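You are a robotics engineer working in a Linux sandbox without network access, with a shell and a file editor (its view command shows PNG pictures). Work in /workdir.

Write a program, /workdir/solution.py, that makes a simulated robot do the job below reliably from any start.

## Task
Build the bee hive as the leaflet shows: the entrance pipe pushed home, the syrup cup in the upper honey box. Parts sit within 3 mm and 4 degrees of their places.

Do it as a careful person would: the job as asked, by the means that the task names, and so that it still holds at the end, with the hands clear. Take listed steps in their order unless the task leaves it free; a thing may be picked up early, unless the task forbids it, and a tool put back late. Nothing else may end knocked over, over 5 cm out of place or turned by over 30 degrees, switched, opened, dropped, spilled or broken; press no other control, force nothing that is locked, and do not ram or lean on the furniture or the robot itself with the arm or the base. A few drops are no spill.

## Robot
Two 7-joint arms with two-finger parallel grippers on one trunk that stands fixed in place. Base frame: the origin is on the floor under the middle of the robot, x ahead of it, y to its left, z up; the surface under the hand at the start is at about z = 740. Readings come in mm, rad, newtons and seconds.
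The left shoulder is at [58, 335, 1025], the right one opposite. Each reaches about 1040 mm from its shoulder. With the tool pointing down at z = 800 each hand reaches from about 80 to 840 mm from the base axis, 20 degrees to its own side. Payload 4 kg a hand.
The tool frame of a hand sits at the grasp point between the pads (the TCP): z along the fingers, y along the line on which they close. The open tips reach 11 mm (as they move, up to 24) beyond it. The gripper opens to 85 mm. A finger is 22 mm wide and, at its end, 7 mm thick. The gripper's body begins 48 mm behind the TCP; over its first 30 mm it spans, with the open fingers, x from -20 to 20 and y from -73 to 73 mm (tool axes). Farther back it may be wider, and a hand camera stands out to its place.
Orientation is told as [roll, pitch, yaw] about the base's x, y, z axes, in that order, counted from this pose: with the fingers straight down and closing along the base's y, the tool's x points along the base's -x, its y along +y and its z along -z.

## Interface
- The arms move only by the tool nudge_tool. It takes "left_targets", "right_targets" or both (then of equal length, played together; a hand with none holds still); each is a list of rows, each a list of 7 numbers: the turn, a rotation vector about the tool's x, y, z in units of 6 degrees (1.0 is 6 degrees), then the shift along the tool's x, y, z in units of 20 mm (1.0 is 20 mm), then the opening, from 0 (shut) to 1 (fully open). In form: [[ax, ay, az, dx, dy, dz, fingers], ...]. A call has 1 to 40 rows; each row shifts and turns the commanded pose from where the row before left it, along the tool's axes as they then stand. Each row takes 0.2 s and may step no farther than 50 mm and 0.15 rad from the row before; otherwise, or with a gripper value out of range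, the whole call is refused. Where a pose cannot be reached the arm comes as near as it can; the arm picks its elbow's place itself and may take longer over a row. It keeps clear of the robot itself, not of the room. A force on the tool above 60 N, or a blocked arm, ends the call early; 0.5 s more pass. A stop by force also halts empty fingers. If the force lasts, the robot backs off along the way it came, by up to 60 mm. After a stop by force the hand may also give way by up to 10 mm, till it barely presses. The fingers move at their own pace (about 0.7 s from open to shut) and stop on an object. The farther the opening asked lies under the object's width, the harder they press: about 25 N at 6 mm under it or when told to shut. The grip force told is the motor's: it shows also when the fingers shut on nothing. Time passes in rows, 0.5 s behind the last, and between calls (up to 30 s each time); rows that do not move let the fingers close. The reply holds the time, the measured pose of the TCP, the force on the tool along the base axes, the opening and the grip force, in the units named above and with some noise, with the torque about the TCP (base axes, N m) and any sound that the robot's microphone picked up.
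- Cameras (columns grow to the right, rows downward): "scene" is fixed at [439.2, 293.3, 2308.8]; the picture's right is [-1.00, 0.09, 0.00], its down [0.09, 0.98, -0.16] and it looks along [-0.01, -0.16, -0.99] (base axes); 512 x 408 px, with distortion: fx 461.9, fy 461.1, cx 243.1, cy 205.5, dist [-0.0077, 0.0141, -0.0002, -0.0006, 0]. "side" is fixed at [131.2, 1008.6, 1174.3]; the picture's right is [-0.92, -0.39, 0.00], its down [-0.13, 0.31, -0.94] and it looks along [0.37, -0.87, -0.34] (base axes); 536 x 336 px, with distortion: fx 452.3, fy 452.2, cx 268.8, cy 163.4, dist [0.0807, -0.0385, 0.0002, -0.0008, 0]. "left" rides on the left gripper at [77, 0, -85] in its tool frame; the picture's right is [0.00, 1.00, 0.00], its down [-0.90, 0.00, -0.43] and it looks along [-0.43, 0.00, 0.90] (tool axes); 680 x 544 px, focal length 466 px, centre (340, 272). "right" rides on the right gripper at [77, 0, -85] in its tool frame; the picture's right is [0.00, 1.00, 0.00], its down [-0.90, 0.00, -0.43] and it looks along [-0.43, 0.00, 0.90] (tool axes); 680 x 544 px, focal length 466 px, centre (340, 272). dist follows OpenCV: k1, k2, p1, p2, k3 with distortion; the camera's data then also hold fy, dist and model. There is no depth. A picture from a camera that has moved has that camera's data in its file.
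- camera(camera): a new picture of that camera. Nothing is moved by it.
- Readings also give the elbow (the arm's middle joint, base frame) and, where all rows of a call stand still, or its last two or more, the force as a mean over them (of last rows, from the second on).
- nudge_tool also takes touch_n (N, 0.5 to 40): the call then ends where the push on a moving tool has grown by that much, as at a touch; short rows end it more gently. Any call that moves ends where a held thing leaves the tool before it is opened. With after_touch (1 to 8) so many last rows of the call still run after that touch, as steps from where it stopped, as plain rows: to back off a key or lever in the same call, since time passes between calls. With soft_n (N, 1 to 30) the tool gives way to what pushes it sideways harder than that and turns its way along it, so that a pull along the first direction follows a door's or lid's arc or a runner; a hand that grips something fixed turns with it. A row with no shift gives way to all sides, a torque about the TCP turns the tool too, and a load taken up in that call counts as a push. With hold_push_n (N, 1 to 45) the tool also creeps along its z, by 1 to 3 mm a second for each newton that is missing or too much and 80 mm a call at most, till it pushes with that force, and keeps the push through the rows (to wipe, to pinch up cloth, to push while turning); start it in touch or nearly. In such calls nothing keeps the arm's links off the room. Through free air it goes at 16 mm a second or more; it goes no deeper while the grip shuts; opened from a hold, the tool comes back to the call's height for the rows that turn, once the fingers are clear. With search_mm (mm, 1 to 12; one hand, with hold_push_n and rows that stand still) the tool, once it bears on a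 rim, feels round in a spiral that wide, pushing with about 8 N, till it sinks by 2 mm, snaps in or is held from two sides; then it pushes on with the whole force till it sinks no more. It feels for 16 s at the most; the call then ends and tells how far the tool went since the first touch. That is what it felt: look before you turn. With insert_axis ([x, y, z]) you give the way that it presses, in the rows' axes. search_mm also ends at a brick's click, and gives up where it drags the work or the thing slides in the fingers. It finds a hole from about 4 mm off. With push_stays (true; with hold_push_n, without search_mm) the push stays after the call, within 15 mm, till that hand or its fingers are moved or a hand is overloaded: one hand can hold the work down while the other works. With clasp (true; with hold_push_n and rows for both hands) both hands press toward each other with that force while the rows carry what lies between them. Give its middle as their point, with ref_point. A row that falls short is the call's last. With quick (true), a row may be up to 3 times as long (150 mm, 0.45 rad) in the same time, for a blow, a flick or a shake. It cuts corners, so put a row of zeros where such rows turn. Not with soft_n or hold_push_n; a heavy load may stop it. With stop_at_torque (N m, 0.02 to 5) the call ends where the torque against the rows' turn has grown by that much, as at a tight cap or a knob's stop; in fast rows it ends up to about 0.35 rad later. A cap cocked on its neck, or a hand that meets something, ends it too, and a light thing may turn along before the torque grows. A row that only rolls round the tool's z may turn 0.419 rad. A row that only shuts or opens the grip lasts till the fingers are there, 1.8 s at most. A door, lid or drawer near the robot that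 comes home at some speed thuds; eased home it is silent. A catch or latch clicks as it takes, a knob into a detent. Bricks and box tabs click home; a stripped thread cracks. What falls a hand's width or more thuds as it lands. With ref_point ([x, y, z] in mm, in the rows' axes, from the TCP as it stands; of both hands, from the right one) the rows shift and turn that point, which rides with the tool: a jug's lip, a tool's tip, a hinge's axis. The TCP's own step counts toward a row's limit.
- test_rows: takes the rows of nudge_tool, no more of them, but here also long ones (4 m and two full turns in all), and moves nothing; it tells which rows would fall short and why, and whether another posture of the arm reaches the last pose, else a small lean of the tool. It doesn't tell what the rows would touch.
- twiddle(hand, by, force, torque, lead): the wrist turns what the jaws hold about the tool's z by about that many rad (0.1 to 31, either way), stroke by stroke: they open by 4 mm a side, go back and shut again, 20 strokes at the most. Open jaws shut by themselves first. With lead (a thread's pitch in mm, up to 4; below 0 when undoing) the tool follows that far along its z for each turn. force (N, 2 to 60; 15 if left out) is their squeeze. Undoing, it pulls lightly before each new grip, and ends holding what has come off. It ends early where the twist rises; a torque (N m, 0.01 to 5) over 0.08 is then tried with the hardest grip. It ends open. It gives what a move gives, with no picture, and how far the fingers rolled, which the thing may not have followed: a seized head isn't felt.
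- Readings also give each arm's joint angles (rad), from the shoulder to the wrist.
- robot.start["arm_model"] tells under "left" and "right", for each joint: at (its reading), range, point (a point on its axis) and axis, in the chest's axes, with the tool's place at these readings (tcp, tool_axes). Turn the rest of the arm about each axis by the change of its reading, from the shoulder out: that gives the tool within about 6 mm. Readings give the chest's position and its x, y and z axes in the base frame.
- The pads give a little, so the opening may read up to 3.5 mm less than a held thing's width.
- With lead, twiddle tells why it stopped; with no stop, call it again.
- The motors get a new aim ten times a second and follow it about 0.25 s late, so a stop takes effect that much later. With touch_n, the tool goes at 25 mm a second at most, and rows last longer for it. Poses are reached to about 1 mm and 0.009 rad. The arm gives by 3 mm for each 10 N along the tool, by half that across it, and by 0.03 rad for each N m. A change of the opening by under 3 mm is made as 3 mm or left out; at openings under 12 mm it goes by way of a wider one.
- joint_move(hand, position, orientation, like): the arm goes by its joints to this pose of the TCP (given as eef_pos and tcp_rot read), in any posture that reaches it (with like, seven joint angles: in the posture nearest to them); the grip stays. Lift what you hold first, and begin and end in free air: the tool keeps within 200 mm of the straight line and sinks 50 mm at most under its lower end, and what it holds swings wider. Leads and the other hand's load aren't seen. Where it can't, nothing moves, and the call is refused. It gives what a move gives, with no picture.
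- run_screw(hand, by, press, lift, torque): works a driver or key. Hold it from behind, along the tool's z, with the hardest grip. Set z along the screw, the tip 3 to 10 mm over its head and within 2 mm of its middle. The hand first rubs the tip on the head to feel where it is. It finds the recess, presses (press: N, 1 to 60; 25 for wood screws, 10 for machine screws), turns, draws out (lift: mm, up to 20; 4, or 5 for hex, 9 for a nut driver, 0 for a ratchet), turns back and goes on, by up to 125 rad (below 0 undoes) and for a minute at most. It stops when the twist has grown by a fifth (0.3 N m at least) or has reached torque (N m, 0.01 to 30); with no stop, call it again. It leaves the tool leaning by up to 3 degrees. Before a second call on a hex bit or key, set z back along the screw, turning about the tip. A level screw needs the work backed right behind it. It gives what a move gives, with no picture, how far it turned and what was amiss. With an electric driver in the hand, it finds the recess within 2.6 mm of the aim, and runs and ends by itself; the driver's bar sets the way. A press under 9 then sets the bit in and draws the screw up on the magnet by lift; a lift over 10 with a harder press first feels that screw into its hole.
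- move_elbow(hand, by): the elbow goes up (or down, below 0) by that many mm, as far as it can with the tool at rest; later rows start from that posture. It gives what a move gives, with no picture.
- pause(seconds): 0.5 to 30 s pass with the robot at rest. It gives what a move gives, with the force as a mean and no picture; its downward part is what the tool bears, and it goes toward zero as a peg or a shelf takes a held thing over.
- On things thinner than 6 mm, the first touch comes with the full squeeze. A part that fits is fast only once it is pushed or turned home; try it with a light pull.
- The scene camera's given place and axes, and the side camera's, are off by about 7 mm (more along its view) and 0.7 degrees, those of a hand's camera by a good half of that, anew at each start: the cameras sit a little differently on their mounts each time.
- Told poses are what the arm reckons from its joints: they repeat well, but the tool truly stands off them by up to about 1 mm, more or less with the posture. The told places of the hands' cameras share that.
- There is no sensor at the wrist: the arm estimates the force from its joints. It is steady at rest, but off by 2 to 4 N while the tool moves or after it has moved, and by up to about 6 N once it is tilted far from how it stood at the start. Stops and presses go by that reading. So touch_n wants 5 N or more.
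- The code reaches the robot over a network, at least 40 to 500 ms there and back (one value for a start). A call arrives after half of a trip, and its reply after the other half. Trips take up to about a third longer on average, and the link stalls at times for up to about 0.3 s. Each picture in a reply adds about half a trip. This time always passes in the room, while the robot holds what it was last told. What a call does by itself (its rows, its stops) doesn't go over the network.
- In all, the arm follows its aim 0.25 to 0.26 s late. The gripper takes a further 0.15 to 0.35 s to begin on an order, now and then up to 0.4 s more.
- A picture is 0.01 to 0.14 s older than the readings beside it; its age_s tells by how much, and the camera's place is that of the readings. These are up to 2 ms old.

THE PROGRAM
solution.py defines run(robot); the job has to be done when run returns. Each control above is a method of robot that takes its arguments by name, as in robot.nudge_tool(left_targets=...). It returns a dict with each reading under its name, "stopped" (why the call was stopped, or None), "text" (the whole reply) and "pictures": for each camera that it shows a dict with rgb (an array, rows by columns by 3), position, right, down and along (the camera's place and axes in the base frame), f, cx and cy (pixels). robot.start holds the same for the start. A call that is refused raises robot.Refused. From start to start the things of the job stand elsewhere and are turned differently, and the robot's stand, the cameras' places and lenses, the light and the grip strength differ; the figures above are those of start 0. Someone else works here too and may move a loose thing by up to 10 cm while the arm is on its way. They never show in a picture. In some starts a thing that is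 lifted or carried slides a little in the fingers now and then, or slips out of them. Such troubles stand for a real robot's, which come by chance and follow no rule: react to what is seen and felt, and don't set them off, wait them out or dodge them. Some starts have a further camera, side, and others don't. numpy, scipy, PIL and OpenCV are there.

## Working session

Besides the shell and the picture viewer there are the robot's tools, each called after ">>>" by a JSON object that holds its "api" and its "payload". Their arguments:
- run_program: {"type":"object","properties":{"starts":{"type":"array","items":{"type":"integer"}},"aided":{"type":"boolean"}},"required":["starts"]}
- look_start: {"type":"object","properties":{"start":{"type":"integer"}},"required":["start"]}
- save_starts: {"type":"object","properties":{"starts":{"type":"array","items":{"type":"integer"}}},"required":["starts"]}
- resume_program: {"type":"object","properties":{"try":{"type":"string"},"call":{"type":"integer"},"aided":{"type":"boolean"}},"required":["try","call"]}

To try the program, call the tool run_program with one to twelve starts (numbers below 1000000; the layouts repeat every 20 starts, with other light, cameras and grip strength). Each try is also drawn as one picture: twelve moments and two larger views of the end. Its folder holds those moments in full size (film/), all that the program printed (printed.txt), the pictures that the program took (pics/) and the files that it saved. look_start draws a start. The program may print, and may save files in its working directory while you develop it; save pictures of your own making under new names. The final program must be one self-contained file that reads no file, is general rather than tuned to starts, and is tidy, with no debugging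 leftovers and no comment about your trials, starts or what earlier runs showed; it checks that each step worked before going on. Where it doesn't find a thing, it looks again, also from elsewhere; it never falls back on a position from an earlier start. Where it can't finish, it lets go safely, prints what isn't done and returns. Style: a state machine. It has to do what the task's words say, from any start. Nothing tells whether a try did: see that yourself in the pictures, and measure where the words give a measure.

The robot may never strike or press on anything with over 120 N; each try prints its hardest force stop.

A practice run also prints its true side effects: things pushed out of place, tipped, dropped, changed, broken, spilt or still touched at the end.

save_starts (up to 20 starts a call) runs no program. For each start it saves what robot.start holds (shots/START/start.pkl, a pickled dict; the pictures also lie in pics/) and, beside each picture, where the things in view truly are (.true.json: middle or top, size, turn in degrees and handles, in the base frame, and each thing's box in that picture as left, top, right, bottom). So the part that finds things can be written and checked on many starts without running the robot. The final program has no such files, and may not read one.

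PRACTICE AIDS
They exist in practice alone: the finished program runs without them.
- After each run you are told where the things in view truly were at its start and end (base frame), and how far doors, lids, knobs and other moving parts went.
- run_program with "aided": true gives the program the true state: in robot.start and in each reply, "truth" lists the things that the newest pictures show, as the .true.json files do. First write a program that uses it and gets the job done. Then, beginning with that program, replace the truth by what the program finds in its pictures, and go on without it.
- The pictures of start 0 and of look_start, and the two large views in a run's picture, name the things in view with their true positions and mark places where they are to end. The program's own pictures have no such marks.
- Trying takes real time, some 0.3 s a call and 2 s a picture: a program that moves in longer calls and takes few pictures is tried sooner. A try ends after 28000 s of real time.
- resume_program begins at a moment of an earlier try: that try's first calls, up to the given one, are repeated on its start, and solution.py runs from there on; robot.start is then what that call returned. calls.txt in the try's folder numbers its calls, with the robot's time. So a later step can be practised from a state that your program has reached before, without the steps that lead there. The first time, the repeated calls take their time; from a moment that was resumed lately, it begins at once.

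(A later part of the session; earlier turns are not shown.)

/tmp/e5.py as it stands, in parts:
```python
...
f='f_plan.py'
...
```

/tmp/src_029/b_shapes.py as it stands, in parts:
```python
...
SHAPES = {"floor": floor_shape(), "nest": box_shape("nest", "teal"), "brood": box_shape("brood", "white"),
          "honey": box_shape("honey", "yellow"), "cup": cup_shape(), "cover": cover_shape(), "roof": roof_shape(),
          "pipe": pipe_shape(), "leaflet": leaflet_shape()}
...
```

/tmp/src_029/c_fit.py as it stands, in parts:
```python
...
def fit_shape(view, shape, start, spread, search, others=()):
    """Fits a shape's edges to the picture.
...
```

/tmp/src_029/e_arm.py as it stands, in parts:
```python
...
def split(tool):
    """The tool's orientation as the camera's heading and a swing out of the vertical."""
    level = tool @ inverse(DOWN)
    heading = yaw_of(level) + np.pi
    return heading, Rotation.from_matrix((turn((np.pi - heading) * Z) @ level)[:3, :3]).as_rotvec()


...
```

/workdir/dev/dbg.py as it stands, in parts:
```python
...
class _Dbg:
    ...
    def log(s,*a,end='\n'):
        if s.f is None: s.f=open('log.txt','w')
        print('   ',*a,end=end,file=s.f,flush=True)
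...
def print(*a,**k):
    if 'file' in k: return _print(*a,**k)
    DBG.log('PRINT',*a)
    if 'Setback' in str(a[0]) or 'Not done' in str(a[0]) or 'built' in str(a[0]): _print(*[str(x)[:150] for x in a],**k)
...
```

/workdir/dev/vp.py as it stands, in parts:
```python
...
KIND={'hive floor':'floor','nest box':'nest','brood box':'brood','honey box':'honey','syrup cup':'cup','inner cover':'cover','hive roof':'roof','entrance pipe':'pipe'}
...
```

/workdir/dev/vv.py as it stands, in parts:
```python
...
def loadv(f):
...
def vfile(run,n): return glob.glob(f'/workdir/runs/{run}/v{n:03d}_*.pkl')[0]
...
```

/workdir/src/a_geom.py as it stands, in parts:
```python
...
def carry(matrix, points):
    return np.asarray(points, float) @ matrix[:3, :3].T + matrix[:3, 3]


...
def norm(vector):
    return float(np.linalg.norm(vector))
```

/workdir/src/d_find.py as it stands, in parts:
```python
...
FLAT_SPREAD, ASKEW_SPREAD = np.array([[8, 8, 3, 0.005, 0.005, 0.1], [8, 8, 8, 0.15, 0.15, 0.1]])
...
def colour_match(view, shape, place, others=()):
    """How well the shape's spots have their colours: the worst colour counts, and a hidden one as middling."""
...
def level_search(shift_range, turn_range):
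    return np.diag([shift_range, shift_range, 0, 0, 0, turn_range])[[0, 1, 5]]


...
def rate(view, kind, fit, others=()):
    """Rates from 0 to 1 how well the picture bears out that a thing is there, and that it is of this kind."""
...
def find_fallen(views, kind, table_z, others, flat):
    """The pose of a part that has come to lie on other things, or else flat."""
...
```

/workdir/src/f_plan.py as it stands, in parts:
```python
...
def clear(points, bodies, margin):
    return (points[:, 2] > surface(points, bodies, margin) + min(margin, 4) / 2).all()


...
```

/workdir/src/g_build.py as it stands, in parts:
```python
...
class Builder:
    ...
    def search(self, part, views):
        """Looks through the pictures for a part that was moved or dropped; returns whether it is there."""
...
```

View /tmp/m.png

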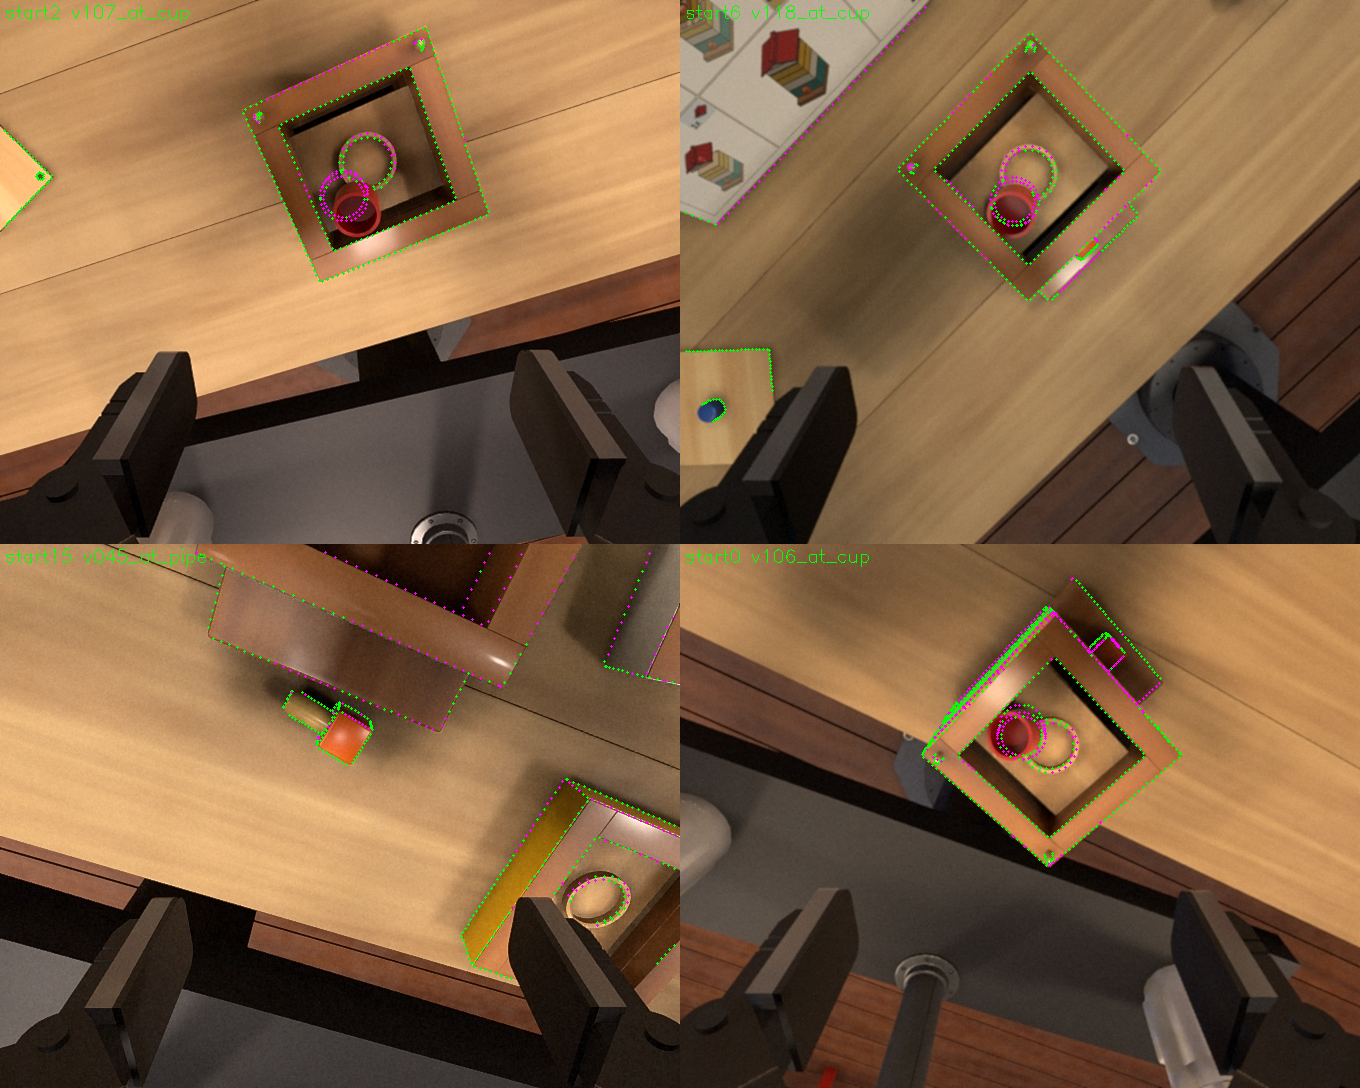

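```bash
cd /workdir && export OMP_NUM_THREADS=1 && cat > dev/fal.py <<'E'
import re,time
exec(open('/workdir/dev/vv.py').read())
_fa=fit_askew; Q=[]
def fit_askew(views,*a):
    r=_fa(views,*a)
    if len(views)>1: Q.append(r)
    return r
for d in sorted(sum([glob.glob('/workdir/runs/'+g) for g in sys.argv[2:]],[])):
    run=d.split('/')[-1]; pics=[]; n=0
    for l in open(d+'/log.txt'):
        m=re.search(r'pic (\d+) at_(\w+)',l)
        if m: pics.append((int(m.group(1)),m.group(2)))
        if ('fallen' in l or (run=='029_start60' and m and m.group(1)=='28')) and pics[-1][1] in sys.argv[1].split(',') and n<5:
            n+=1; kind=pics[-1][1]; V=[loadv(vfile(run,k)) for k,_ in pics[-2:]]; v=V[-1]
            others=[(SHAPES[k],T) for k,T,cur,_ in v.things if not cur and k!='leaflet']; Q.clear(); t0=time.time()
            P=find_fallen(V,kind,v.p['table_z'],others,None)
            T=[t for t in v.p['truth'] or [] if KIND.get(t['name'])==kind]
            err=lambda P:min([norm(carry(P,(0,12.5*(kind=='pipe'),SHAPES[kind].skin[:,2].max()/2))-t['centre']) for t in T],default=999)
            Q.sort(key=lambda e:-e[0]); good=[e for e in Q if err(e[1])<5][:1]; bad=[e for e in Q if err(e[1])>=5][:1]
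            def det(e):
                fs=[rate(w,kind,fit_shape(w,SHAPES[kind],e[1],ASKEW_SPREAD/3,level_search(1,0.01),others),others) for w in V]
                return '%.2f e%.0f z%.0f sup %s col %s'%(e[0],err(e[1]),e[1][2,3]-740,[round(float(f.support),2) for f in fs],[round(float(colour_match(w,SHAPES[kind],e[1],others)),2) for w in V])
            print(run,pics[-1],'T:',*map(det,good),'| F:',*map(det,bad),'%.0fs'%(time.time()-t0),flush=True)
E
python3 dev/fal.py pipe,cup '030_*' 029_start60 > /tmp/a.txt & python3 dev/fal.py nest,brood,honey,cover,roof '030_*' > /tmp/b.txt; wait; cat /tmp/a.txt /tmp/b.txt | sed 's/030_start//'
```

```text
029_start60 (28, 'pipe') T: 0.75 e1 z10 sup [0.73, 0.82] col [0.97, 0.97] | F: 0.57 e7 z5 sup [0.48, 0.69] col [0.97, 0.97] 6s
0 (37, 'pipe') T: 0.82 e2 z2 sup [0.78, 0.82] col [0.94, 0.97] | F: 0.36 e186 z66 sup [0.29, 0.57] col [0.84, 0.97] 8s
0 (107, 'cup') T: 0.35 e2 z162 sup [0.37, 0.39] col [0.91, 0.98] | F: 0.77 e7 z147 sup [0.83, 0.72] col [0.93, 0.97] 2s
10 (43, 'pipe') T: | F: 0.50 e804 z55 sup [0.57, 0.54] col [0.97, 0.96] 6s
10 (47, 'pipe') T: | F: 0.44 e832 z71 sup [0.45, 0.49] col [0.66, 0.8] 6s
10 (58, 'pipe') T: | F: 0.47 e812 z66 sup [0.42, 0.48] col [0.98, 0.75] 7s
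10 (75, 'pipe') T: | F: 0.41 e823 z66 sup [0.0, 0.87] col [0.7, 0.93] 1s
10 (92, 'pipe') T: | F: 0s
12 (38, 'pipe') T: | F: 0.50 e928 z54 sup [0.37, 0.62] col [0.91, 0.85] 6s
12 (42, 'pipe') T: | F: 0.45 e984 z62 sup [0.57, 0.41] col [0.85, 0.73] 7s
12 (59, 'pipe') T: | F: 0.38 e971 z65 sup [0.4, 0.53] col [0.97, 0.97] 5s
12 (76, 'pipe') T: | F: 0.38 e944 z66 sup [0.48, 0.41] col [0.65, 0.77] 6s
12 (101, 'pipe') T: | F: 0.34 e943 z63 sup [0.57, 0.43] col [0.53, 0.53] 6s
15 (38, 'pipe') T: 0.77 e1 z-0 sup [0.73, 0.81] col [0.97, 0.97] | F: 0.41 e226 z64 sup [0.36, 0.5] col [0.61, 0.6] 7s
15 (44, 'pipe') T: 0.83 e1 z-0 sup [0.77, 0.81] col [0.97, 0.97] | F: 0.41 e241 z19 sup [0.47, 0.4] col [0.75, 0.72] 6s
19 (45, 'pipe') T: 0.80 e1 z1 sup [0.79, 0.81] col [0.96, 0.98] | F: 0.50 e179 z54 sup [0.59, 0.69] col [0.69, 0.69] 7s
19 (123, 'cup') T: 0.81 e1 z147 sup [0.74, 0.9] col [0.98, 0.98] | F: 1s
2 (43, 'pipe') T: 0.82 e1 z-1 sup [0.81, 0.84] col [0.97, 0.97] | F: 0.57 e6 z3 sup [0.59, 0.58] col [0.97, 0.97] 6s
2 (108, 'cup') T: 0.90 e2 z151 sup [0.92, 0.93] col [0.98, 0.93] | F: 0.13 e429 z24 sup [0.0, 0.26] col [0.7, 0.89] 2s
6 (38, 'pipe') T: 0.76 e3 z-3 sup [0.74, 0.77] col [0.97, 0.97] | F: 0.46 e216 z65 sup [0.28, 0.52] col [0.95, 0.64] 7s
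6 (119, 'cup') T: | F: 0.79 e7 z147 sup [0.78, 0.83] col [0.97, 0.96] 2s
7 (43, 'pipe') T: | F: 0.57 e854 z62 sup [0.35, 0.51] col [0.97, 0.97] 6s
7 (52, 'pipe') T: | F: 0.43 e823 z61 sup [0.52, 0.57] col [0.6, 0.67] 7s
7 (69, 'pipe') T: | F: 0.42 e835 z67 sup [0.58, 0.52] col [0.52, 0.64] 6s
0 (20, 'nest') T: 0.66 e1 z22 sup [0.78, 0.8] col [0.7, 0.7] | F: 2s
0 (58, 'brood') T: 0.80 e1 z38 sup [0.78, 0.85] col [0.96, 0.96] | F: 0.11 e48 z7 sup [0.25, 0.33] col [0.59, 0.1] 3s
0 (76, 'honey') T: 0.64 e2 z3 sup [0.78, 0.76] col [0.7, 0.7] | F: 0.46 e24 z18 sup [0.47, 0.55] col [0.98, 0.95] 4s
0 (89, 'honey') T: 0.63 e2 z145 sup [0.75, 0.74] col [0.7, 0.7] | F: 0.08 e33 z140 sup [0.32, 0.35] col [0.66, 0.67] 4s
10 (20, 'nest') T: 0.67 e2 z16 sup [0.79, 0.81] col [0.7, 0.7] | F: 0.09 e276 z25 sup [0.31, 0.27] col [0.1, 0.17] 3s
12 (20, 'nest') T: 0.68 e1 z20 sup [0.83, 0.8] col [0.7, 0.7] | F: 0.28 e18 z15 sup [0.42, 0.48] col [0.1, 0.7] 3s
15 (20, 'nest') T: 0.71 e1 z22 sup [0.83, 0.87] col [0.7, 0.7] | F: 2s
19 (20, 'nest') T: 0.82 e3 z18 sup [0.84, 0.84] col [0.96, 0.96] | F: 0.23 e140 z21 sup [0.24, 0.27] col [0.7, 0.67] 4s
19 (32, 'nest') T: 0.67 e1 z-0 sup [0.77, 0.84] col [0.7, 0.7] | F: 0.10 e150 z32 sup [0.24, 0.27] col [0.12, 0.1] 2s
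19 (66, 'brood') T: 0.61 e0 z81 sup [0.74, 0.73] col [0.7, 0.7] | F: 0.09 e184 z41 sup [0.28, 0.28] col [0.44, 0.3] 3s
19 (84, 'honey') T: 0.60 e1 z114 sup [0.71, 0.73] col [0.7, 0.7] | F: 2s
19 (105, 'honey') T: 0.68 e1 z145 sup [0.82, 0.81] col [0.7, 0.7] | F: 3s
2 (25, 'nest') T: 0.67 e1 z22 sup [0.81, 0.79] col [0.7, 0.7] | F: 2s
2 (57, 'brood') T: 0.65 e1 z80 sup [0.76, 0.79] col [0.7, 0.7] | F: 0.10 e236 z56 sup [0.3, 0.39] col [0.1, 0.12] 4s
2 (76, 'honey') T: 0.65 e1 z1 sup [0.76, 0.8] col [0.7, 0.7] | F: 2s
2 (89, 'honey') T: 0.64 e1 z149 sup [0.76, 0.78] col [0.7, 0.7] | F: 3s
6 (20, 'nest') T: 0.64 e2 z28 sup [0.76, 0.77] col [0.7, 0.7] | F: 2s
6 (52, 'brood') T: 0.59 e2 z82 sup [0.67, 0.72] col [0.7, 0.7] | F: 0.15 e193 z21 sup [0.47, 0.41] col [0.7, 0.7] 4s
6 (65, 'brood') T: 0.62 e2 z3 sup [0.74, 0.73] col [0.7, 0.7] | F: 0.13 e250 z90 sup [0.44, 0.41] col [0.7, 0.22] 3s
6 (81, 'honey') T: 0.62 e3 z-2 sup [0.65, 0.74] col [0.7, 0.7] | F: 0.38 e10 z8 sup [0.52, 0.57] col [0.7, 0.7] 3s
6 (100, 'honey') T: 0.61 e1 z151 sup [0.72, 0.74] col [0.7, 0.7] | F: 3s
7 (20, 'nest') T: 0.66 e0 z30 sup [0.81, 0.77] col [0.7, 0.7] | F: 2s
```

```bash
cd /workdir && wc -l src/*.py && cat build.py && cat src/d_find.py
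```

```text
  105 src/a_geom.py
  235 src/b_shapes.py
  189 src/c_fit.py
  254 src/d_find.py
  202 src/e_arm.py
  228 src/f_plan.py
  716 src/g_build.py
 1929 total
import sys,glob
s=''.join(open(f).read() for f in sorted(glob.glob('/workdir/src/*.py')))
if len(sys.argv)>1 and sys.argv[1]=='final':
    s=''.join(l for l in s.splitlines(True) if not l.rstrip().endswith('#dbg'))
else:
    s+=open('/workdir/dev/dbg.py').read()+''.join(a+'\n' for a in sys.argv[1:])
open('/workdir/solution.py','w').write(s); compile(s,'solution.py','exec'); print(len(s.splitlines()),'lines')
# ---------------------------------------------------------------- finding things

PLAN_PITCH = 3.0
PLAN_X, PLAN_Y = np.arange(120, 1200, PLAN_PITCH), np.arange(-900, 900, PLAN_PITCH)
PLAN_POINTS = grid(PLAN_X, PLAN_Y, [0])

# kind: the colour of its top, the height of that, and how often that top repeats in a full turn (0: round)
TOPS = {"floor": ("cedar", 22, 2), "nest": ("cedar", 49, 4), "brood": ("cedar", 39, 4), "honey": ("cedar", 31, 4),
        "roof": ("red", 38, 2), "cup": ("red", 17, 0), "cover": ("blue", 14, 0), "pipe": ("orange", 15, 0)}
FLAT_SPREAD, ASKEW_SPREAD = np.array([[8, 8, 3, 0.005, 0.005, 0.1], [8, 8, 8, 0.15, 0.15, 0.1]])


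def surface(points, bodies, margin=0.0):
    """The top of the highest body under or over each point, with the bodies grown sideways by margin."""
    top = np.full(len(points), -np.inf)
    for shape, place in bodies:
        near = np.flatnonzero(np.linalg.norm(points[:, :2] - place[:2, 3], axis=1) < shape.radius + margin)
        for normals, offsets, _ in shape.solids if len(near) else ():
            normals = normals @ place[:3, :3].T
            room = (offsets + normals @ place[:3, 3] + margin * np.linalg.norm(normals[:, :2], axis=1)
                    - points[near, :2] @ normals[:, :2].T)
            rising = np.where(np.abs(normals[:, 2]) < 1e-6, 1e-6, normals[:, 2])
            high, low = (room / rising)[:, rising > 0].min(1), (room / rising)[:, rising < 0].max(1)
            top[near] = np.maximum(top[near], np.where(high >= low, high, -np.inf))
    return top


def plan_view(view, colour, z):
    """The picture laid on a level plane: 1 where it has the colour, -1 where not, 0 where it shows nothing."""
    points = PLAN_POINTS + z * Z
    shown = view.shows(points)
    plan = np.zeros(len(points), np.float32)
    values = cv2.GaussianBlur(view.colour(colour), (0, 0), 1.0)
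    plan[shown] = 2 * ndimage.map_coordinates(values, view.project(points[shown]).T[::-1], order=1) - 1
    return plan.reshape(len(PLAN_X), len(PLAN_Y))


@functools.lru_cache(maxsize=None)
def stencils(kind):
    """For each yaw, weights that are positive on the thing's coloured top and negative round it."""
    repeats = TOPS[kind][2] if kind in TOPS else 1
    reach = int((SHAPES[kind].radius + 16 if repeats else 33) / PLAN_PITCH)
    steps = np.arange(-reach, reach + 1) * PLAN_PITCH
    yaws = np.arange(0, 2 * np.pi / repeats - 1e-6, 5 * DEG) if repeats else [0.0]
    points, result = grid(steps, steps, [0]), []
    for yaw in yaws:
        if repeats:
            inside = surface(points, [(SHAPES[kind], turn(yaw * Z))]) > 10
        else:
            inside = np.linalg.norm(points, axis=1) < {"cup": 17, "cover": 11, "pipe": 13}[kind]
        inside = inside.reshape(len(steps), -1)
        distance = ndimage.distance_transform_edt(~inside) * PLAN_PITCH
        around = (distance > (0 if repeats else 6)) & (distance < 16)
        result.append((yaw, (inside / inside.sum() - around / around.sum()).astype(np.float32) / 2))
    return result


def peaks(plan, patterns, count, least):
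    """The best (score, x, y, yaw) matches of the patterns in a plan."""
    if not plan.any():
        return []
    box = ndimage.find_objects((plan != 0).astype(int))[0]
    scores = np.array([cv2.filter2D(plan[box], -1, weights, borderType=cv2.BORDER_CONSTANT) for _, weights in patterns])
    best = scores.max(0)
    tops = np.argwhere((best == ndimage.maximum_filter(best, 21)) & (best > least))
    found = [(best[i, j], PLAN_X[box[0]][i], PLAN_Y[box[1]][j], patterns[scores[:, i, j].argmax()][0]) for i, j in tops]
    return sorted(found, reverse=True)[:count]


def colour_match(view, shape, place, others=()):
    """How well the shape's spots have their colours: the worst colour counts, and a hidden one as middling."""
    points, facing = carry(place, shape.spots[:, :3]), shape.spots[:, 3:] @ place[:3, :3].T
    shown, names = view.shows(points, [(shape, place), *others]), np.array(shape.colours)
    shown &= ~facing.any(1) | ((facing * unit(view.camera[:3, 3] - points)).sum(1) > 0.2)
    pixels, shares = view.project(points), []
    for name in set(shape.colours):
        values = sample(cv2.dilate(view.colour(name), np.ones((5, 5))), pixels[None])[0][shown & (names == name)]
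        shares.append((values.sum() + 1.4) / (len(values) + 2))
    return min(shares)


def level_search(shift_range, turn_range):
    return np.diag([shift_range, shift_range, 0, 0, 0, turn_range])[[0, 1, 5]]


def peg_evidence(view, shape, place, others=()):
    outline = Outline(view, shape, place, others)
    pegs = outline.tags == PEG
    if not pegs.any():
        return 0.0
    offset, clear = outline.matches(2)
    return float((clear * np.exp(-0.5 * (offset / 0.8) ** 2) - 0.35)[pegs].sum())


def twins(kind, place):
    """The poses in which a part looks as it does at place, but for its pegs or their holes."""
    if kind == "floor":
        return [place, place @ shift(y=-35.4) @ turn(np.pi * Z)]
    return [place @ turn(k * QUARTER * Z) for k in range(4 if kind in (*BOXES, "cover") else 1)]


def rate(view, kind, fit, others=()):
    """Rates from 0 to 1 how well the picture bears out that a thing is there, and that it is of this kind."""
    shape = SHAPES[kind]
    keyed = min(1, fit.tag_support[KEY] / 0.55) if (shape.edges[:, 10] == KEY).any() else 1
    colour = colour_match(view, shape, fit.place, others)
    fit.presence = fit.support * np.sqrt(min(1, colour / 0.7))
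    fit.quality = fit.support * keyed * np.sqrt(colour)
    return fit


def share_shown(view, kind, place, others=()):
    return view.shows(carry(place, SHAPES[kind].skin + 0.5 * Z), others).mean()


def guesses(view, kind, z):
    """For each patch of the kind's colour, the level poses at that height which would explain it, and a search."""
    colour, height, _ = TOPS[kind]
    turns, turn_range = {"cover": (np.arange(5) * 18, 10), "pipe": (np.arange(12) * 30, 16),
                         "roof": ((0, 90), 4), "floor": ((0, 90), 4)}.get(kind, ((0,), 4))
    centred = shift(*-middle_of(kind, np.eye(4))[:2])
    for _, x, y, yaw in peaks(plan_view(view, colour, z + height), stencils(kind), 3, 0.33):
        yield ([upright(x, y, z, yaw) @ inverse(centred) @ turn(more * DEG * Z) @ centred for more in turns],
               level_search(6, turn_range * DEG)[:2 if kind == "cup" else 3])


def detect(view, kind, table_z, others=()):
    """Fits of the things in the picture that may be of this kind, standing on the table."""
    fits = []
    for starts, search in guesses(view, kind, table_z):
        starts += [start @ shift(y=HEIGHT[kind] / 2) @ ON_END for start in starts[:3] if kind == "pipe"]
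        fit = max((fit_shape(view, SHAPES[kind], start, FLAT_SPREAD, search, others) for start in starts),
                  key=lambda fit: fit.support + 0.5 * fit.tag_support[KEY] * (kind == "pipe"))
        if all(norm((fit.place - other.place)[:3, 3]) > 5 for other in fits):
            fits.append(rate(view, kind, fit, others))
    return fits


def resting(kind, place, table_z, others):
    """The pose in which a part comes to lie when it is let straight down onto the table and the other things."""
    shape, level = SHAPES[kind], upright(*place[:2, 3], 0, yaw_of(place))
    sole = grid(*np.linspace(shape.skin.min(0) + 1, shape.skin.max(0) - 1, 22).T[:2], [0])
    needed = np.maximum(surface(carry(level, sole), others, 1.0), table_z) + surface(sole, [(shape, turn(np.pi * Y))])
    levers, solid = np.cross(sole, Z) + Z, np.isfinite(needed)
    *tilt, z = optimize.linprog(Z, -levers[solid], -needed[solid], bounds=[(-0.7, 0.7), (-0.7, 0.7), (0, None)]).x
    return shift(z=z) @ level @ turn((*np.arctan(tilt), 0))


def fit_askew(views, kind, start, search, others):
    """Fits a part that may lie at a slant to several pictures in turn; returns its mean quality and its pose."""
    shape, place, qualities = SHAPES[kind], start, []
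    for view, steps in itertools.product(views, (search, np.diag(ASKEW_SPREAD)[2:5])):
        fit = fit_shape(view, shape, place, ASKEW_SPREAD, steps, others)
        place = fit.place
        qualities.append(rate(view, kind, fit, others).quality)
    return np.mean(qualities[1::2]), place


def find_fallen(views, kind, table_z, others, flat):
    """The pose of a part that has come to lie on other things, or else flat."""
    top, found = max(carry(place, shape.skin)[:, 2].max() for shape, place in others if shape.spots.size), []
    for view, z in itertools.product(views, np.arange(table_z + 10, top + 10, 20)):
        for starts, search in guesses(view, kind, z):
            starts = [resting(kind, start, table_z, others) for start in starts]
            found += [fit_askew([view], kind, start, 1.5 * search, others) for start in starts if abs(start[2, 3] - z) < 20]
    found = [fit_askew(views, kind, place, level_search(5, 0)[:2], others)
             for _, place in sorted(found, key=lambda entry: -entry[0])[:8]]
    for quality, place in sorted(found, key=lambda entry: -entry[0]):
        if quality > 0.5 and abs(resting(kind, place, table_z, others)[2, 3] - place[2, 3]) < 18:
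            return place if flat is None or place[2, 3] > table_z + 7 and not on_end(flat) else flat
    return flat


def overlap(kind, place, part):
    reach = sum({"cup": 15, "pipe": 10}.get(name, 58) for name in (kind, part.kind))
    return norm((middle_of(kind, place) - part.middle())[:2]) < reach


def recognise(views, wanted, table_z, known=()):
    """The parts of the wanted kinds that stand on the table in the pictures, beside those already known."""
    groups, wanted, found = [], list(wanted), []
    for kind in sorted(set(wanted)):
        seen = [(view, fit.place, fit.quality * share_shown(view, kind, fit.place))
                for view in views for fit in detect(view, kind, table_z, bodies_of(known))]
        seen = [entry for entry in seen if entry[2] > 0.25]
        for _, place, worth in seen:
            mates = [entry for entry in seen if norm(middle_of(kind, entry[1]) - middle_of(kind, place)) < 16]
            groups.append((sum(entry[2] ** 3 for entry in mates) + worth ** 3, kind, place, mates))
    for worth, kind, place, mates in sorted(groups, key=lambda group: -group[0]):
        if worth > 0.2 and kind in wanted and not any(overlap(kind, place, part) for part in [*known, *found]):
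            def evidence(guess):
                return sum(peg_evidence(view, SHAPES[kind], min(twins(kind, seen_at),
                                                                key=lambda twin: angle_between(twin, guess)))
                           for view, seen_at, _ in mates)
            wanted.remove(kind)
            found.append(Part(kind, max(twins(kind, place), key=evidence)))
            found[-1].worth = worth  #dbg
    return found


def find_leaflet(views, table_z):
    """A list with the leaflet, found by the white of its foot, or an empty one."""
    plans = np.array([plan_view(view, "white", table_z) for view in views])
    plan = plans.sum(0) / np.maximum((plans != 0).sum(0), 1).astype(np.float32)
    steps = np.arange(-90, 91) * PLAN_PITCH
    patterns = []
    for yaw in np.arange(-140, -39, 2) * DEG:
        x, y, _ = carry(turn(-yaw * Z), grid(steps, steps, [0])).T.reshape(3, len(steps), -1)
        inside = (np.abs(x) < 210) & (y > 0) & (y < 40)
        around = (np.abs(x) < 255) & (y > -30) & (y < 40) & ~inside
        patterns.append((yaw, (inside / inside.sum() - around / around.sum()).astype(np.float32) / 2))
    return [Part("leaflet", upright(x, y, table_z, yaw)) for _, x, y, yaw in peaks(plan, patterns, 1, 0.3)]


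def calibrate(parts, views, table_z):
    """Finds how each hand's camera sits on its mount, and the table's height, from parts seen several times.

    Returns the mounts by hand and the height, and moves parts and cameras to where the pictures agree.
    """
    large = [part for part in parts if part.kind not in SMALL]
    sightings, least_noise = [], np.diag([0.35, 0.35, 0.35, 0.003, 0.003, 0.0015]) ** 2
    for (index, part), view in itertools.product(enumerate(large), views):
        if share_shown(view, part.kind, part.place) > 0.6:
            fit = fit_shape(view, part.shape, part.place, np.array([8, 8, 8, 0.05, 0.05, 0.1]),
                            level_search(10, 2 * DEG), bodies_of(other for other in parts if other is not part))
            if fit.support > 0.6:
                weight = np.linalg.inv(np.linalg.inv(fit.information + 1e-3 * np.eye(6)) + least_noise)
                sightings.append((index, HANDS.index(view.hand), view.told, inverse(view.camera) @ fit.place,
                                  np.linalg.cholesky(weight).T))
    scales = np.array([3, 3, 6, 0.006, 0.006, 0.006, 0.7, 0.7, 0.7] * 2 + [3] + [10, 10, 0.05] * len(large))

    def unpack(values):
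        """Each hand's mount and the offset of its reckoning, the table's height, and the parts' poses."""
        values = values * scales
        places = [upright(part.place[0, 3] + x, part.place[1, 3] + y, table_z + values[18], yaw_of(part.place) + yaw)
                  for part, (x, y, yaw) in zip(large, values[19:].reshape(-1, 3))]
        return *np.hsplit(values[:18].reshape(2, 9), [6]), table_z + values[18], places

    def misses(values):
        mounts, offsets, _, places = unpack(values)
        rows = [root @ step_between(pose(offsets[hand]) @ nudged(told, mounts[hand]) @ seen, places[index])
                for index, hand, told, seen, root in sightings]
        return np.concatenate([values] + [row * (1 + row @ row / 6) ** -0.3 for row in rows])

    result = optimize.least_squares(misses, np.zeros(len(scales)), max_nfev=25)
    mounts, _, height, places = unpack(result.x)
    for part, place in zip(large, places):
        part.place = place
    for view in views:
        view.camera = nudged(view.told, mounts[HANDS.index(view.hand)])
    print("   cal", len(sightings), "rms", np.sqrt(np.mean(result.fun ** 2)).round(2), "z", round(height, 2), np.round(mounts * [1, 1, 1, 57.3, 57.3, 57.3], 2).tolist())  #dbg
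    return mounts, height
```

```bash
cd /workdir && cat src/a_geom.py src/b_shapes.py
```

```text
"""Builds the bee hive as its leaflet shows.

Lengths are in mm and angles in rad. A pose is a 4 x 4 matrix. A part's frame has its origin in the
middle of its underside, z up and y toward the back of the hive, where the pegs are.
"""
import collections
import contextlib
import functools
import itertools

import cv2
import numpy as np
from scipy import ndimage, optimize
from scipy.sparse.csgraph import dijkstra
from scipy.spatial import ConvexHull, KDTree
from scipy.spatial.transform import Rotation

DEG, QUARTER = np.pi / 180, np.pi / 2
X, Y, Z = np.eye(3)
TABLE_Z = 740.0
HANDS = ("left", "right")
BOXES, SMALL = ("nest", "brood", "honey"), ("cup", "pipe")

HEIGHT = {"floor": 22.0, "nest": 49.2, "brood": 39.0, "honey": 31.1, "cover": 3.1, "cup": 23.8, "roof": 63.6,
          "pipe": 23.7}
HALF, WALL, INNER = 65.1, 56.0, 47.05       # from a box's middle to a wall's outside, middle and inside
PLATE, RING_HEIGHT, PEG_HEIGHT = 3.1, 9.1, 13.3
ENTRANCE_Z, PIPE_TIP = 23.5, 36.0
PLAIN, PEG, KEY = range(3)                  # edges: plain, telling back from front, telling the kind


# ---------------------------------------------------------------- poses

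def pose(position=(0, 0, 0), rotation=np.eye(3)):
    matrix = np.eye(4)
    matrix[:3, :3], matrix[:3, 3] = rotation, position
    return matrix


def shift(x=0.0, y=0.0, z=0.0):
    return pose((x, y, z))


def turn(vector):
    return pose(rotation=cv2.Rodrigues(np.array(vector, float))[0])


def upright(x, y, z, yaw):
    return shift(x, y, z) @ turn(yaw * Z)


def inverse(matrix):
    return pose(-matrix[:3, :3].T @ matrix[:3, 3], matrix[:3, :3].T)


def carry(matrix, points):
    return np.asarray(points, float) @ matrix[:3, :3].T + matrix[:3, 3]


def nudged(matrix, step):
    """The pose shifted by step[:3] and turned by step[3:], both in its own axes."""
    return matrix @ pose(step[:3]) @ turn(step[3:])


def step_between(first, second):
    """The step for which nudged(first, step) is second."""
    change = inverse(first) @ second
    return np.concatenate([change[:3, 3], Rotation.from_matrix(change[:3, :3]).as_rotvec()])


def steps_about(frame):
    """Six unit steps, as rows: the shifts along a frame's axes and the turns about them."""
    axes = frame[:3, :3].T
    return np.block([[axes, np.zeros((3, 3))], [np.cross(frame[:3, 3], axes), axes]])


def yaw_of(matrix):
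    return np.arctan2(matrix[1, 0] - matrix[0, 1], matrix[0, 0] + matrix[1, 1])


def on_end(matrix):
    """Whether a part stands with its y up, as the pipe may on its head after a fall."""
    return bool(matrix[2, 1] > 0.7)


def levelled(matrix):
    return upright(*matrix[:3, 3], yaw_of(matrix))


def angle_between(first, second):
    return np.arccos(np.clip((np.sum(first[:3, :3] * second[:3, :3]) - 1) / 2, -1, 1))


def wrap(angle):
    return (angle + np.pi) % (2 * np.pi) - np.pi


def unit(vectors):
    return vectors / np.maximum(np.linalg.norm(vectors, axis=-1, keepdims=True), 1e-9)


def norm(vector):
    return float(np.linalg.norm(vector))


# ---------------------------------------------------------------- shapes

class Shape:
    """A rigid thing: convex solids that hide and collide, edges to be found, and coloured spots."""

    def __init__(self):
        self.solids, self.edge_rows, self.spots, self.colours = [], [], np.zeros((0, 6)), []

    def solid(self, corners):
        hull = ConvexHull(np.asarray(corners, float))
        planes = np.unique(np.round(hull.equations, 5), axis=0)
        self.solids.append((planes[:, :3], -planes[:, 3], hull.points[hull.vertices]))

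    def block(self, xs, ys, zs):
        self.solid(list(itertools.product(xs, ys, zs)))

    def rod(self, start, end, radius, sides=10):
        ring = circle(np.subtract(end, start), radius, sides)[0]
        self.solid(np.vstack([start + ring, end + ring]))

    def edge(self, start, end, radius=0.0, facing=(0, 0, 0), tag=PLAIN, pitch=4.0, margin=2.0, count=None):
        """A straight edge, or with a radius the outline of a rod or of a rounding that faces one way."""
        start, end = np.array(start, float), np.array(end, float)
        length, along = norm(end - start), unit(end - start)
        facing = unit(np.array(facing, float))
        for distance in np.linspace(margin, length - margin, count or max(2, int(length / pitch))):
            for side in ((radius, -radius) if radius else (0.0,)):
                self.edge_rows.append([*(start + distance * along), *along, side, *facing, tag])

    def loop(self, corners, **options):
        for start, end in zip(corners, np.roll(corners, -1, axis=0)):
            self.edge(start, end, **options)

    def round_edge(self, middle, axis, radius, count, tag=PLAIN):
        for offset, along in zip(*circle(axis, radius, count)):
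            self.edge_rows.append([*(np.array(middle) + offset), *along, 0, 0, 0, 0, tag])

    def rounded_block(self, xs, ys, zs, radius, pitch=4.0, frame=np.eye(4)):
        low, high = np.array([xs, ys, zs], float).T
        self.solid(carry(frame, list(itertools.product(*zip(low + 0.45 * radius, high - 0.45 * radius)))))
        for axis in range(3):
            for signs in itertools.product((-1, 1), repeat=2):
                facing = np.insert(np.array(signs, float), axis, 0)
                start = np.where(facing > 0, high - radius, low + radius)
                end = np.where(facing == 0, high - radius, start)
                self.edge(*carry(frame, [start, end]), radius, frame[:3, :3] @ facing, pitch=pitch, margin=1.0)

    def paint(self, colour, points, facing=(0, 0, 0)):
        self.spots = np.vstack([self.spots, np.hstack([points, np.tile(facing, (len(points), 1))])])
        self.colours += [colour] * len(points)

    def done(self, pitch=9.0):
        """Adds the skin: points along the solids' edges, by which clearances are judged."""
        self.edges = np.array(self.edge_rows).reshape(-1, 11)
        skin = []
        for normals, offsets, corners in self.solids:
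            on_face = np.abs(corners @ normals.T - offsets) < 0.02
            for i, j in itertools.combinations(range(len(corners)), 2):
                if (on_face[i] & on_face[j]).sum() >= 2:
                    skin += list(np.linspace(corners[i], corners[j], int(norm(corners[i] - corners[j]) / pitch) + 2))
        self.skin = np.unique(np.round(skin, 1), axis=0)
        self.radius = np.linalg.norm(self.skin, axis=1).max()
        return self


def circle(axis, radius, count):
    """Offsets and tangents of points round an axis."""
    axis = unit(np.array(axis, float))
    first = unit(np.cross(axis, X if abs(axis[0]) < 0.9 else Y))
    angles = (np.arange(count)[:, None] + 0.5) * 2 * np.pi / count
    offsets = np.cos(angles) * first + np.sin(angles) * np.cross(axis, first)
    return radius * offsets, np.cross(axis, offsets)


def square(half, z):
    return np.array([(-half, -half, z), (half, -half, z), (half, half, z), (-half, half, z)], float)


def grid(xs, ys, zs):
    return np.array(list(itertools.product(xs, ys, zs)), float)


def add_pegs(shape, top):
    for x in (-WALL, WALL):
        shape.rod((x, WALL, top), (x, WALL, top + PEG_HEIGHT - 2), 2.7, 6)
        shape.edge((x, WALL, top), (x, WALL, top + PEG_HEIGHT - 3), 3.0, tag=PEG, margin=1.5, count=3)
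        shape.round_edge((x, WALL, top + PEG_HEIGHT), Z, 1.8, 6, tag=PEG)


def floor_shape():
    shape, top = Shape(), HEIGHT["floor"]
    shape.rounded_block((-64.8, 64.8), (-100.2, 64.8), (0, top), 2.7)
    shape.edge_rows = [row for row in shape.edge_rows if row[9] >= 0]       # the lower edges are lost in shadow
    shape.paint("cedar", grid(np.linspace(-52, 52, 6), np.linspace(-88, 44, 7), [top]))
    add_pegs(shape, top)
    return shape.done()


def box_shape(kind, colour):
    shape, top = Shape(), HEIGHT[kind]
    for side in (-1, 1):
        shape.block((-HALF, HALF), (side * INNER, side * HALF), (0, top))
        shape.block((side * INNER, side * HALF), (-HALF, HALF), (0, top))
    for half, z in ((HALF, top), (INNER, top), (HALF, 0)):
        shape.loop(square(half, z))
    for corner in square(HALF, 0):
        shape.edge(corner, corner + top * Z)
    add_pegs(shape, top)
    for side in (turn(k * QUARTER * Z) for k in range(4)):
        shape.paint("cedar", carry(side, grid(np.linspace(-44, 44, 6), [WALL], [top])))
        shape.paint(colour, carry(side, grid((-50, -34, -18, 18, 34, 50), [HALF], (0.35 * top, 0.65 * top))),
                    carry(side, Y))
    if kind == "nest":
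        shape.loop(square(INNER, 0))
        for y in (-HALF, -INNER):
            shape.round_edge((0, y, ENTRANCE_Z), Y, 7.35, 12, tag=PEG)
    elif kind == "brood":
        for side in (-1, 1):
            shape.block((-INNER, INNER), (side * 25, side * INNER), (0, PLATE))
            shape.block((side * 25, side * INNER), (-INNER, INNER), (0, PLATE))
        shape.loop(square(INNER, PLATE))
        shape.loop(square(25.0, PLATE), tag=KEY)
    else:
        shape.block((-INNER, INNER), (-INNER, INNER), (0, PLATE))
        for radius in (17.8, 20.6):
            shape.round_edge((0, 0, RING_HEIGHT), Z, radius, 24, tag=KEY)
    return shape.done()


def cup_shape():
    shape, top = Shape(), HEIGHT["cup"]
    shape.rod((0, 0, 0), (0, 0, top), 16.8, 16)
    shape.edge((0, 0, 0), (0, 0, top), 17.0, count=6)
    for radius, z in ((17.0, top), (14.3, top), (17.0, 0)):
        shape.round_edge((0, 0, z), Z, radius, 32)
    for radius, z in ((15.6, top), (17.0, 8), (17.0, 16)):
        shape.paint("red", circle(Z, radius, 12)[0] + z * Z)
    return shape.done()


def cover_shape():
    shape = Shape()
    shape.block((-65, 65), (-65, 65), (0, PLATE))
    shape.loop(square(65.0, PLATE))
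    for x in (-WALL, WALL):
        shape.round_edge((x, WALL, PLATE), Z, 3.7, 12, tag=PEG)
    shape.rod((0, 0, PLATE), (0, 0, 19.5), 10.4, 16)
    shape.edge((0, 0, PLATE), (0, 0, 18), 10.7, tag=KEY, count=4)
    shape.round_edge((0, 0, PLATE), Z, 10.7, 20, tag=KEY)
    shape.paint("blue", circle(Z, 5, 12)[0] + 20 * Z)
    return shape.done()


def roof_shape():
    shape = Shape()
    shape.solid([(x, y, z) for y in (-65, 65) for x, z in ((-65, 0), (65, 0), (-65, 20), (65, 20), (0, 45))])
    for flip in (0, np.pi):
        slope = turn(flip * Z) @ shift(z=49.7) @ turn(18.9 * DEG * Y)
        shape.rounded_block((-0.5, 85), (-77.9, 77.9), (-5.8, 0), 0.6, frame=slope)
        shape.paint("red", carry(slope, grid((25, 50, 75), np.linspace(-66, 66, 6), [0])))
    shape.rounded_block((-9, 9), (-70, 70), (40, HEIGHT["roof"]), 2.4)
    return shape.done()


def pipe_shape():
    shape, middle = Shape(), HEIGHT["pipe"] / 2
    shape.rounded_block((-middle, middle), (-10.85, 10.85), (0, 2 * middle), 1.5, pitch=2.0)
    shape.rod((0, 10.85, middle), (0, PIPE_TIP - 1, middle), 6.7, 12)
    shape.edge((0, 10.85, middle), (0, PIPE_TIP - 3, middle), 6.95, tag=KEY, count=10)
    for y, radius, count in ((PIPE_TIP, 5.0, 12), (10.85, 6.95, 12), (-10.85, 4.0, 16)):
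        shape.round_edge((0, y, middle), Y, radius, count, tag=KEY)
    for k in range(4):
        face = shift(z=middle) @ turn(k * QUARTER * Y)
        shape.paint("orange", carry(face, grid((-7, 0, 7), (-6, 0, 6), [middle])))
    return shape.done()


def leaflet_shape():
    """A card that stands like a tent; its frame lies in the middle of its front foot."""
    shape = Shape()
    shape.solid([(x, y, z) for x in (-210, 210) for y, z in ((0, 0), (152, 265), (195, 0))])
    shape.loop([(-210, 0, 0), (210, 0, 0), (210, 152, 265), (-210, 152, 265)], pitch=8.0)
    return shape.done(pitch=40.0)


def finger_reach(gap):
    """How far the finger tips stand beyond the TCP."""
    return 57.15 * np.sqrt(1 - (gap / 114.3 - 0.096) ** 2) - 32.6


@functools.lru_cache(maxsize=None)
def finger_shape(gap):
    shape, tip, face = Shape(), finger_reach(gap), gap / 2
    for side in (-1, 1):
        shape.block((-11, 11), (side * face, side * (face + 7.5)), (tip - 38, tip))
        shape.solid([(x, side * y, z) for x in (-8.5, 8.5) for y, z in
                     ((face + 5, tip), (face + 12.5, tip), (face + 22, tip - 38), (face + 5, tip - 38))])
        shape.solid([(x, side * y, z) for x in (-20, 20) for y, z in
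                     ((face + 5, tip - 37), (face + 34, tip - 37), (min(face + 62, 75), -60), (70, -90), (0, -90), (0, -60))])
    return shape.done(pitch=6.0)


def wrist_shape():
    """The gripper's housing, the hand camera and the last link."""
    shape = Shape()
    shape.rod((0, 0, -78), (0, 0, -360), 55.0)
    shape.block((30, 105), (-45, 45), (-130, -62))
    return shape.done(pitch=14.0)


SHAPES = {"floor": floor_shape(), "nest": box_shape("nest", "teal"), "brood": box_shape("brood", "white"),
          "honey": box_shape("honey", "yellow"), "cup": cup_shape(), "cover": cover_shape(), "roof": roof_shape(),
          "pipe": pipe_shape(), "leaflet": leaflet_shape()}
WRIST = wrist_shape()
ON_END = shift(z=10.85) @ turn(QUARTER * X)     # from the pipe lying to the pipe standing on its head


class Part:
    """A thing on the table, with where it is believed to be."""

    def __init__(self, kind, place):
        self.kind, self.shape, self.place, self.sure = kind, SHAPES[kind], place, True

    def middle(self):
        return middle_of(self.kind, self.place)


def middle_of(kind, place):
    return carry(place, (0, -17.7 if kind == "floor" else 0, HEIGHT[kind] / 2))


def bodies_of(parts):
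    return [(part.shape, part.place) for part in parts]
```

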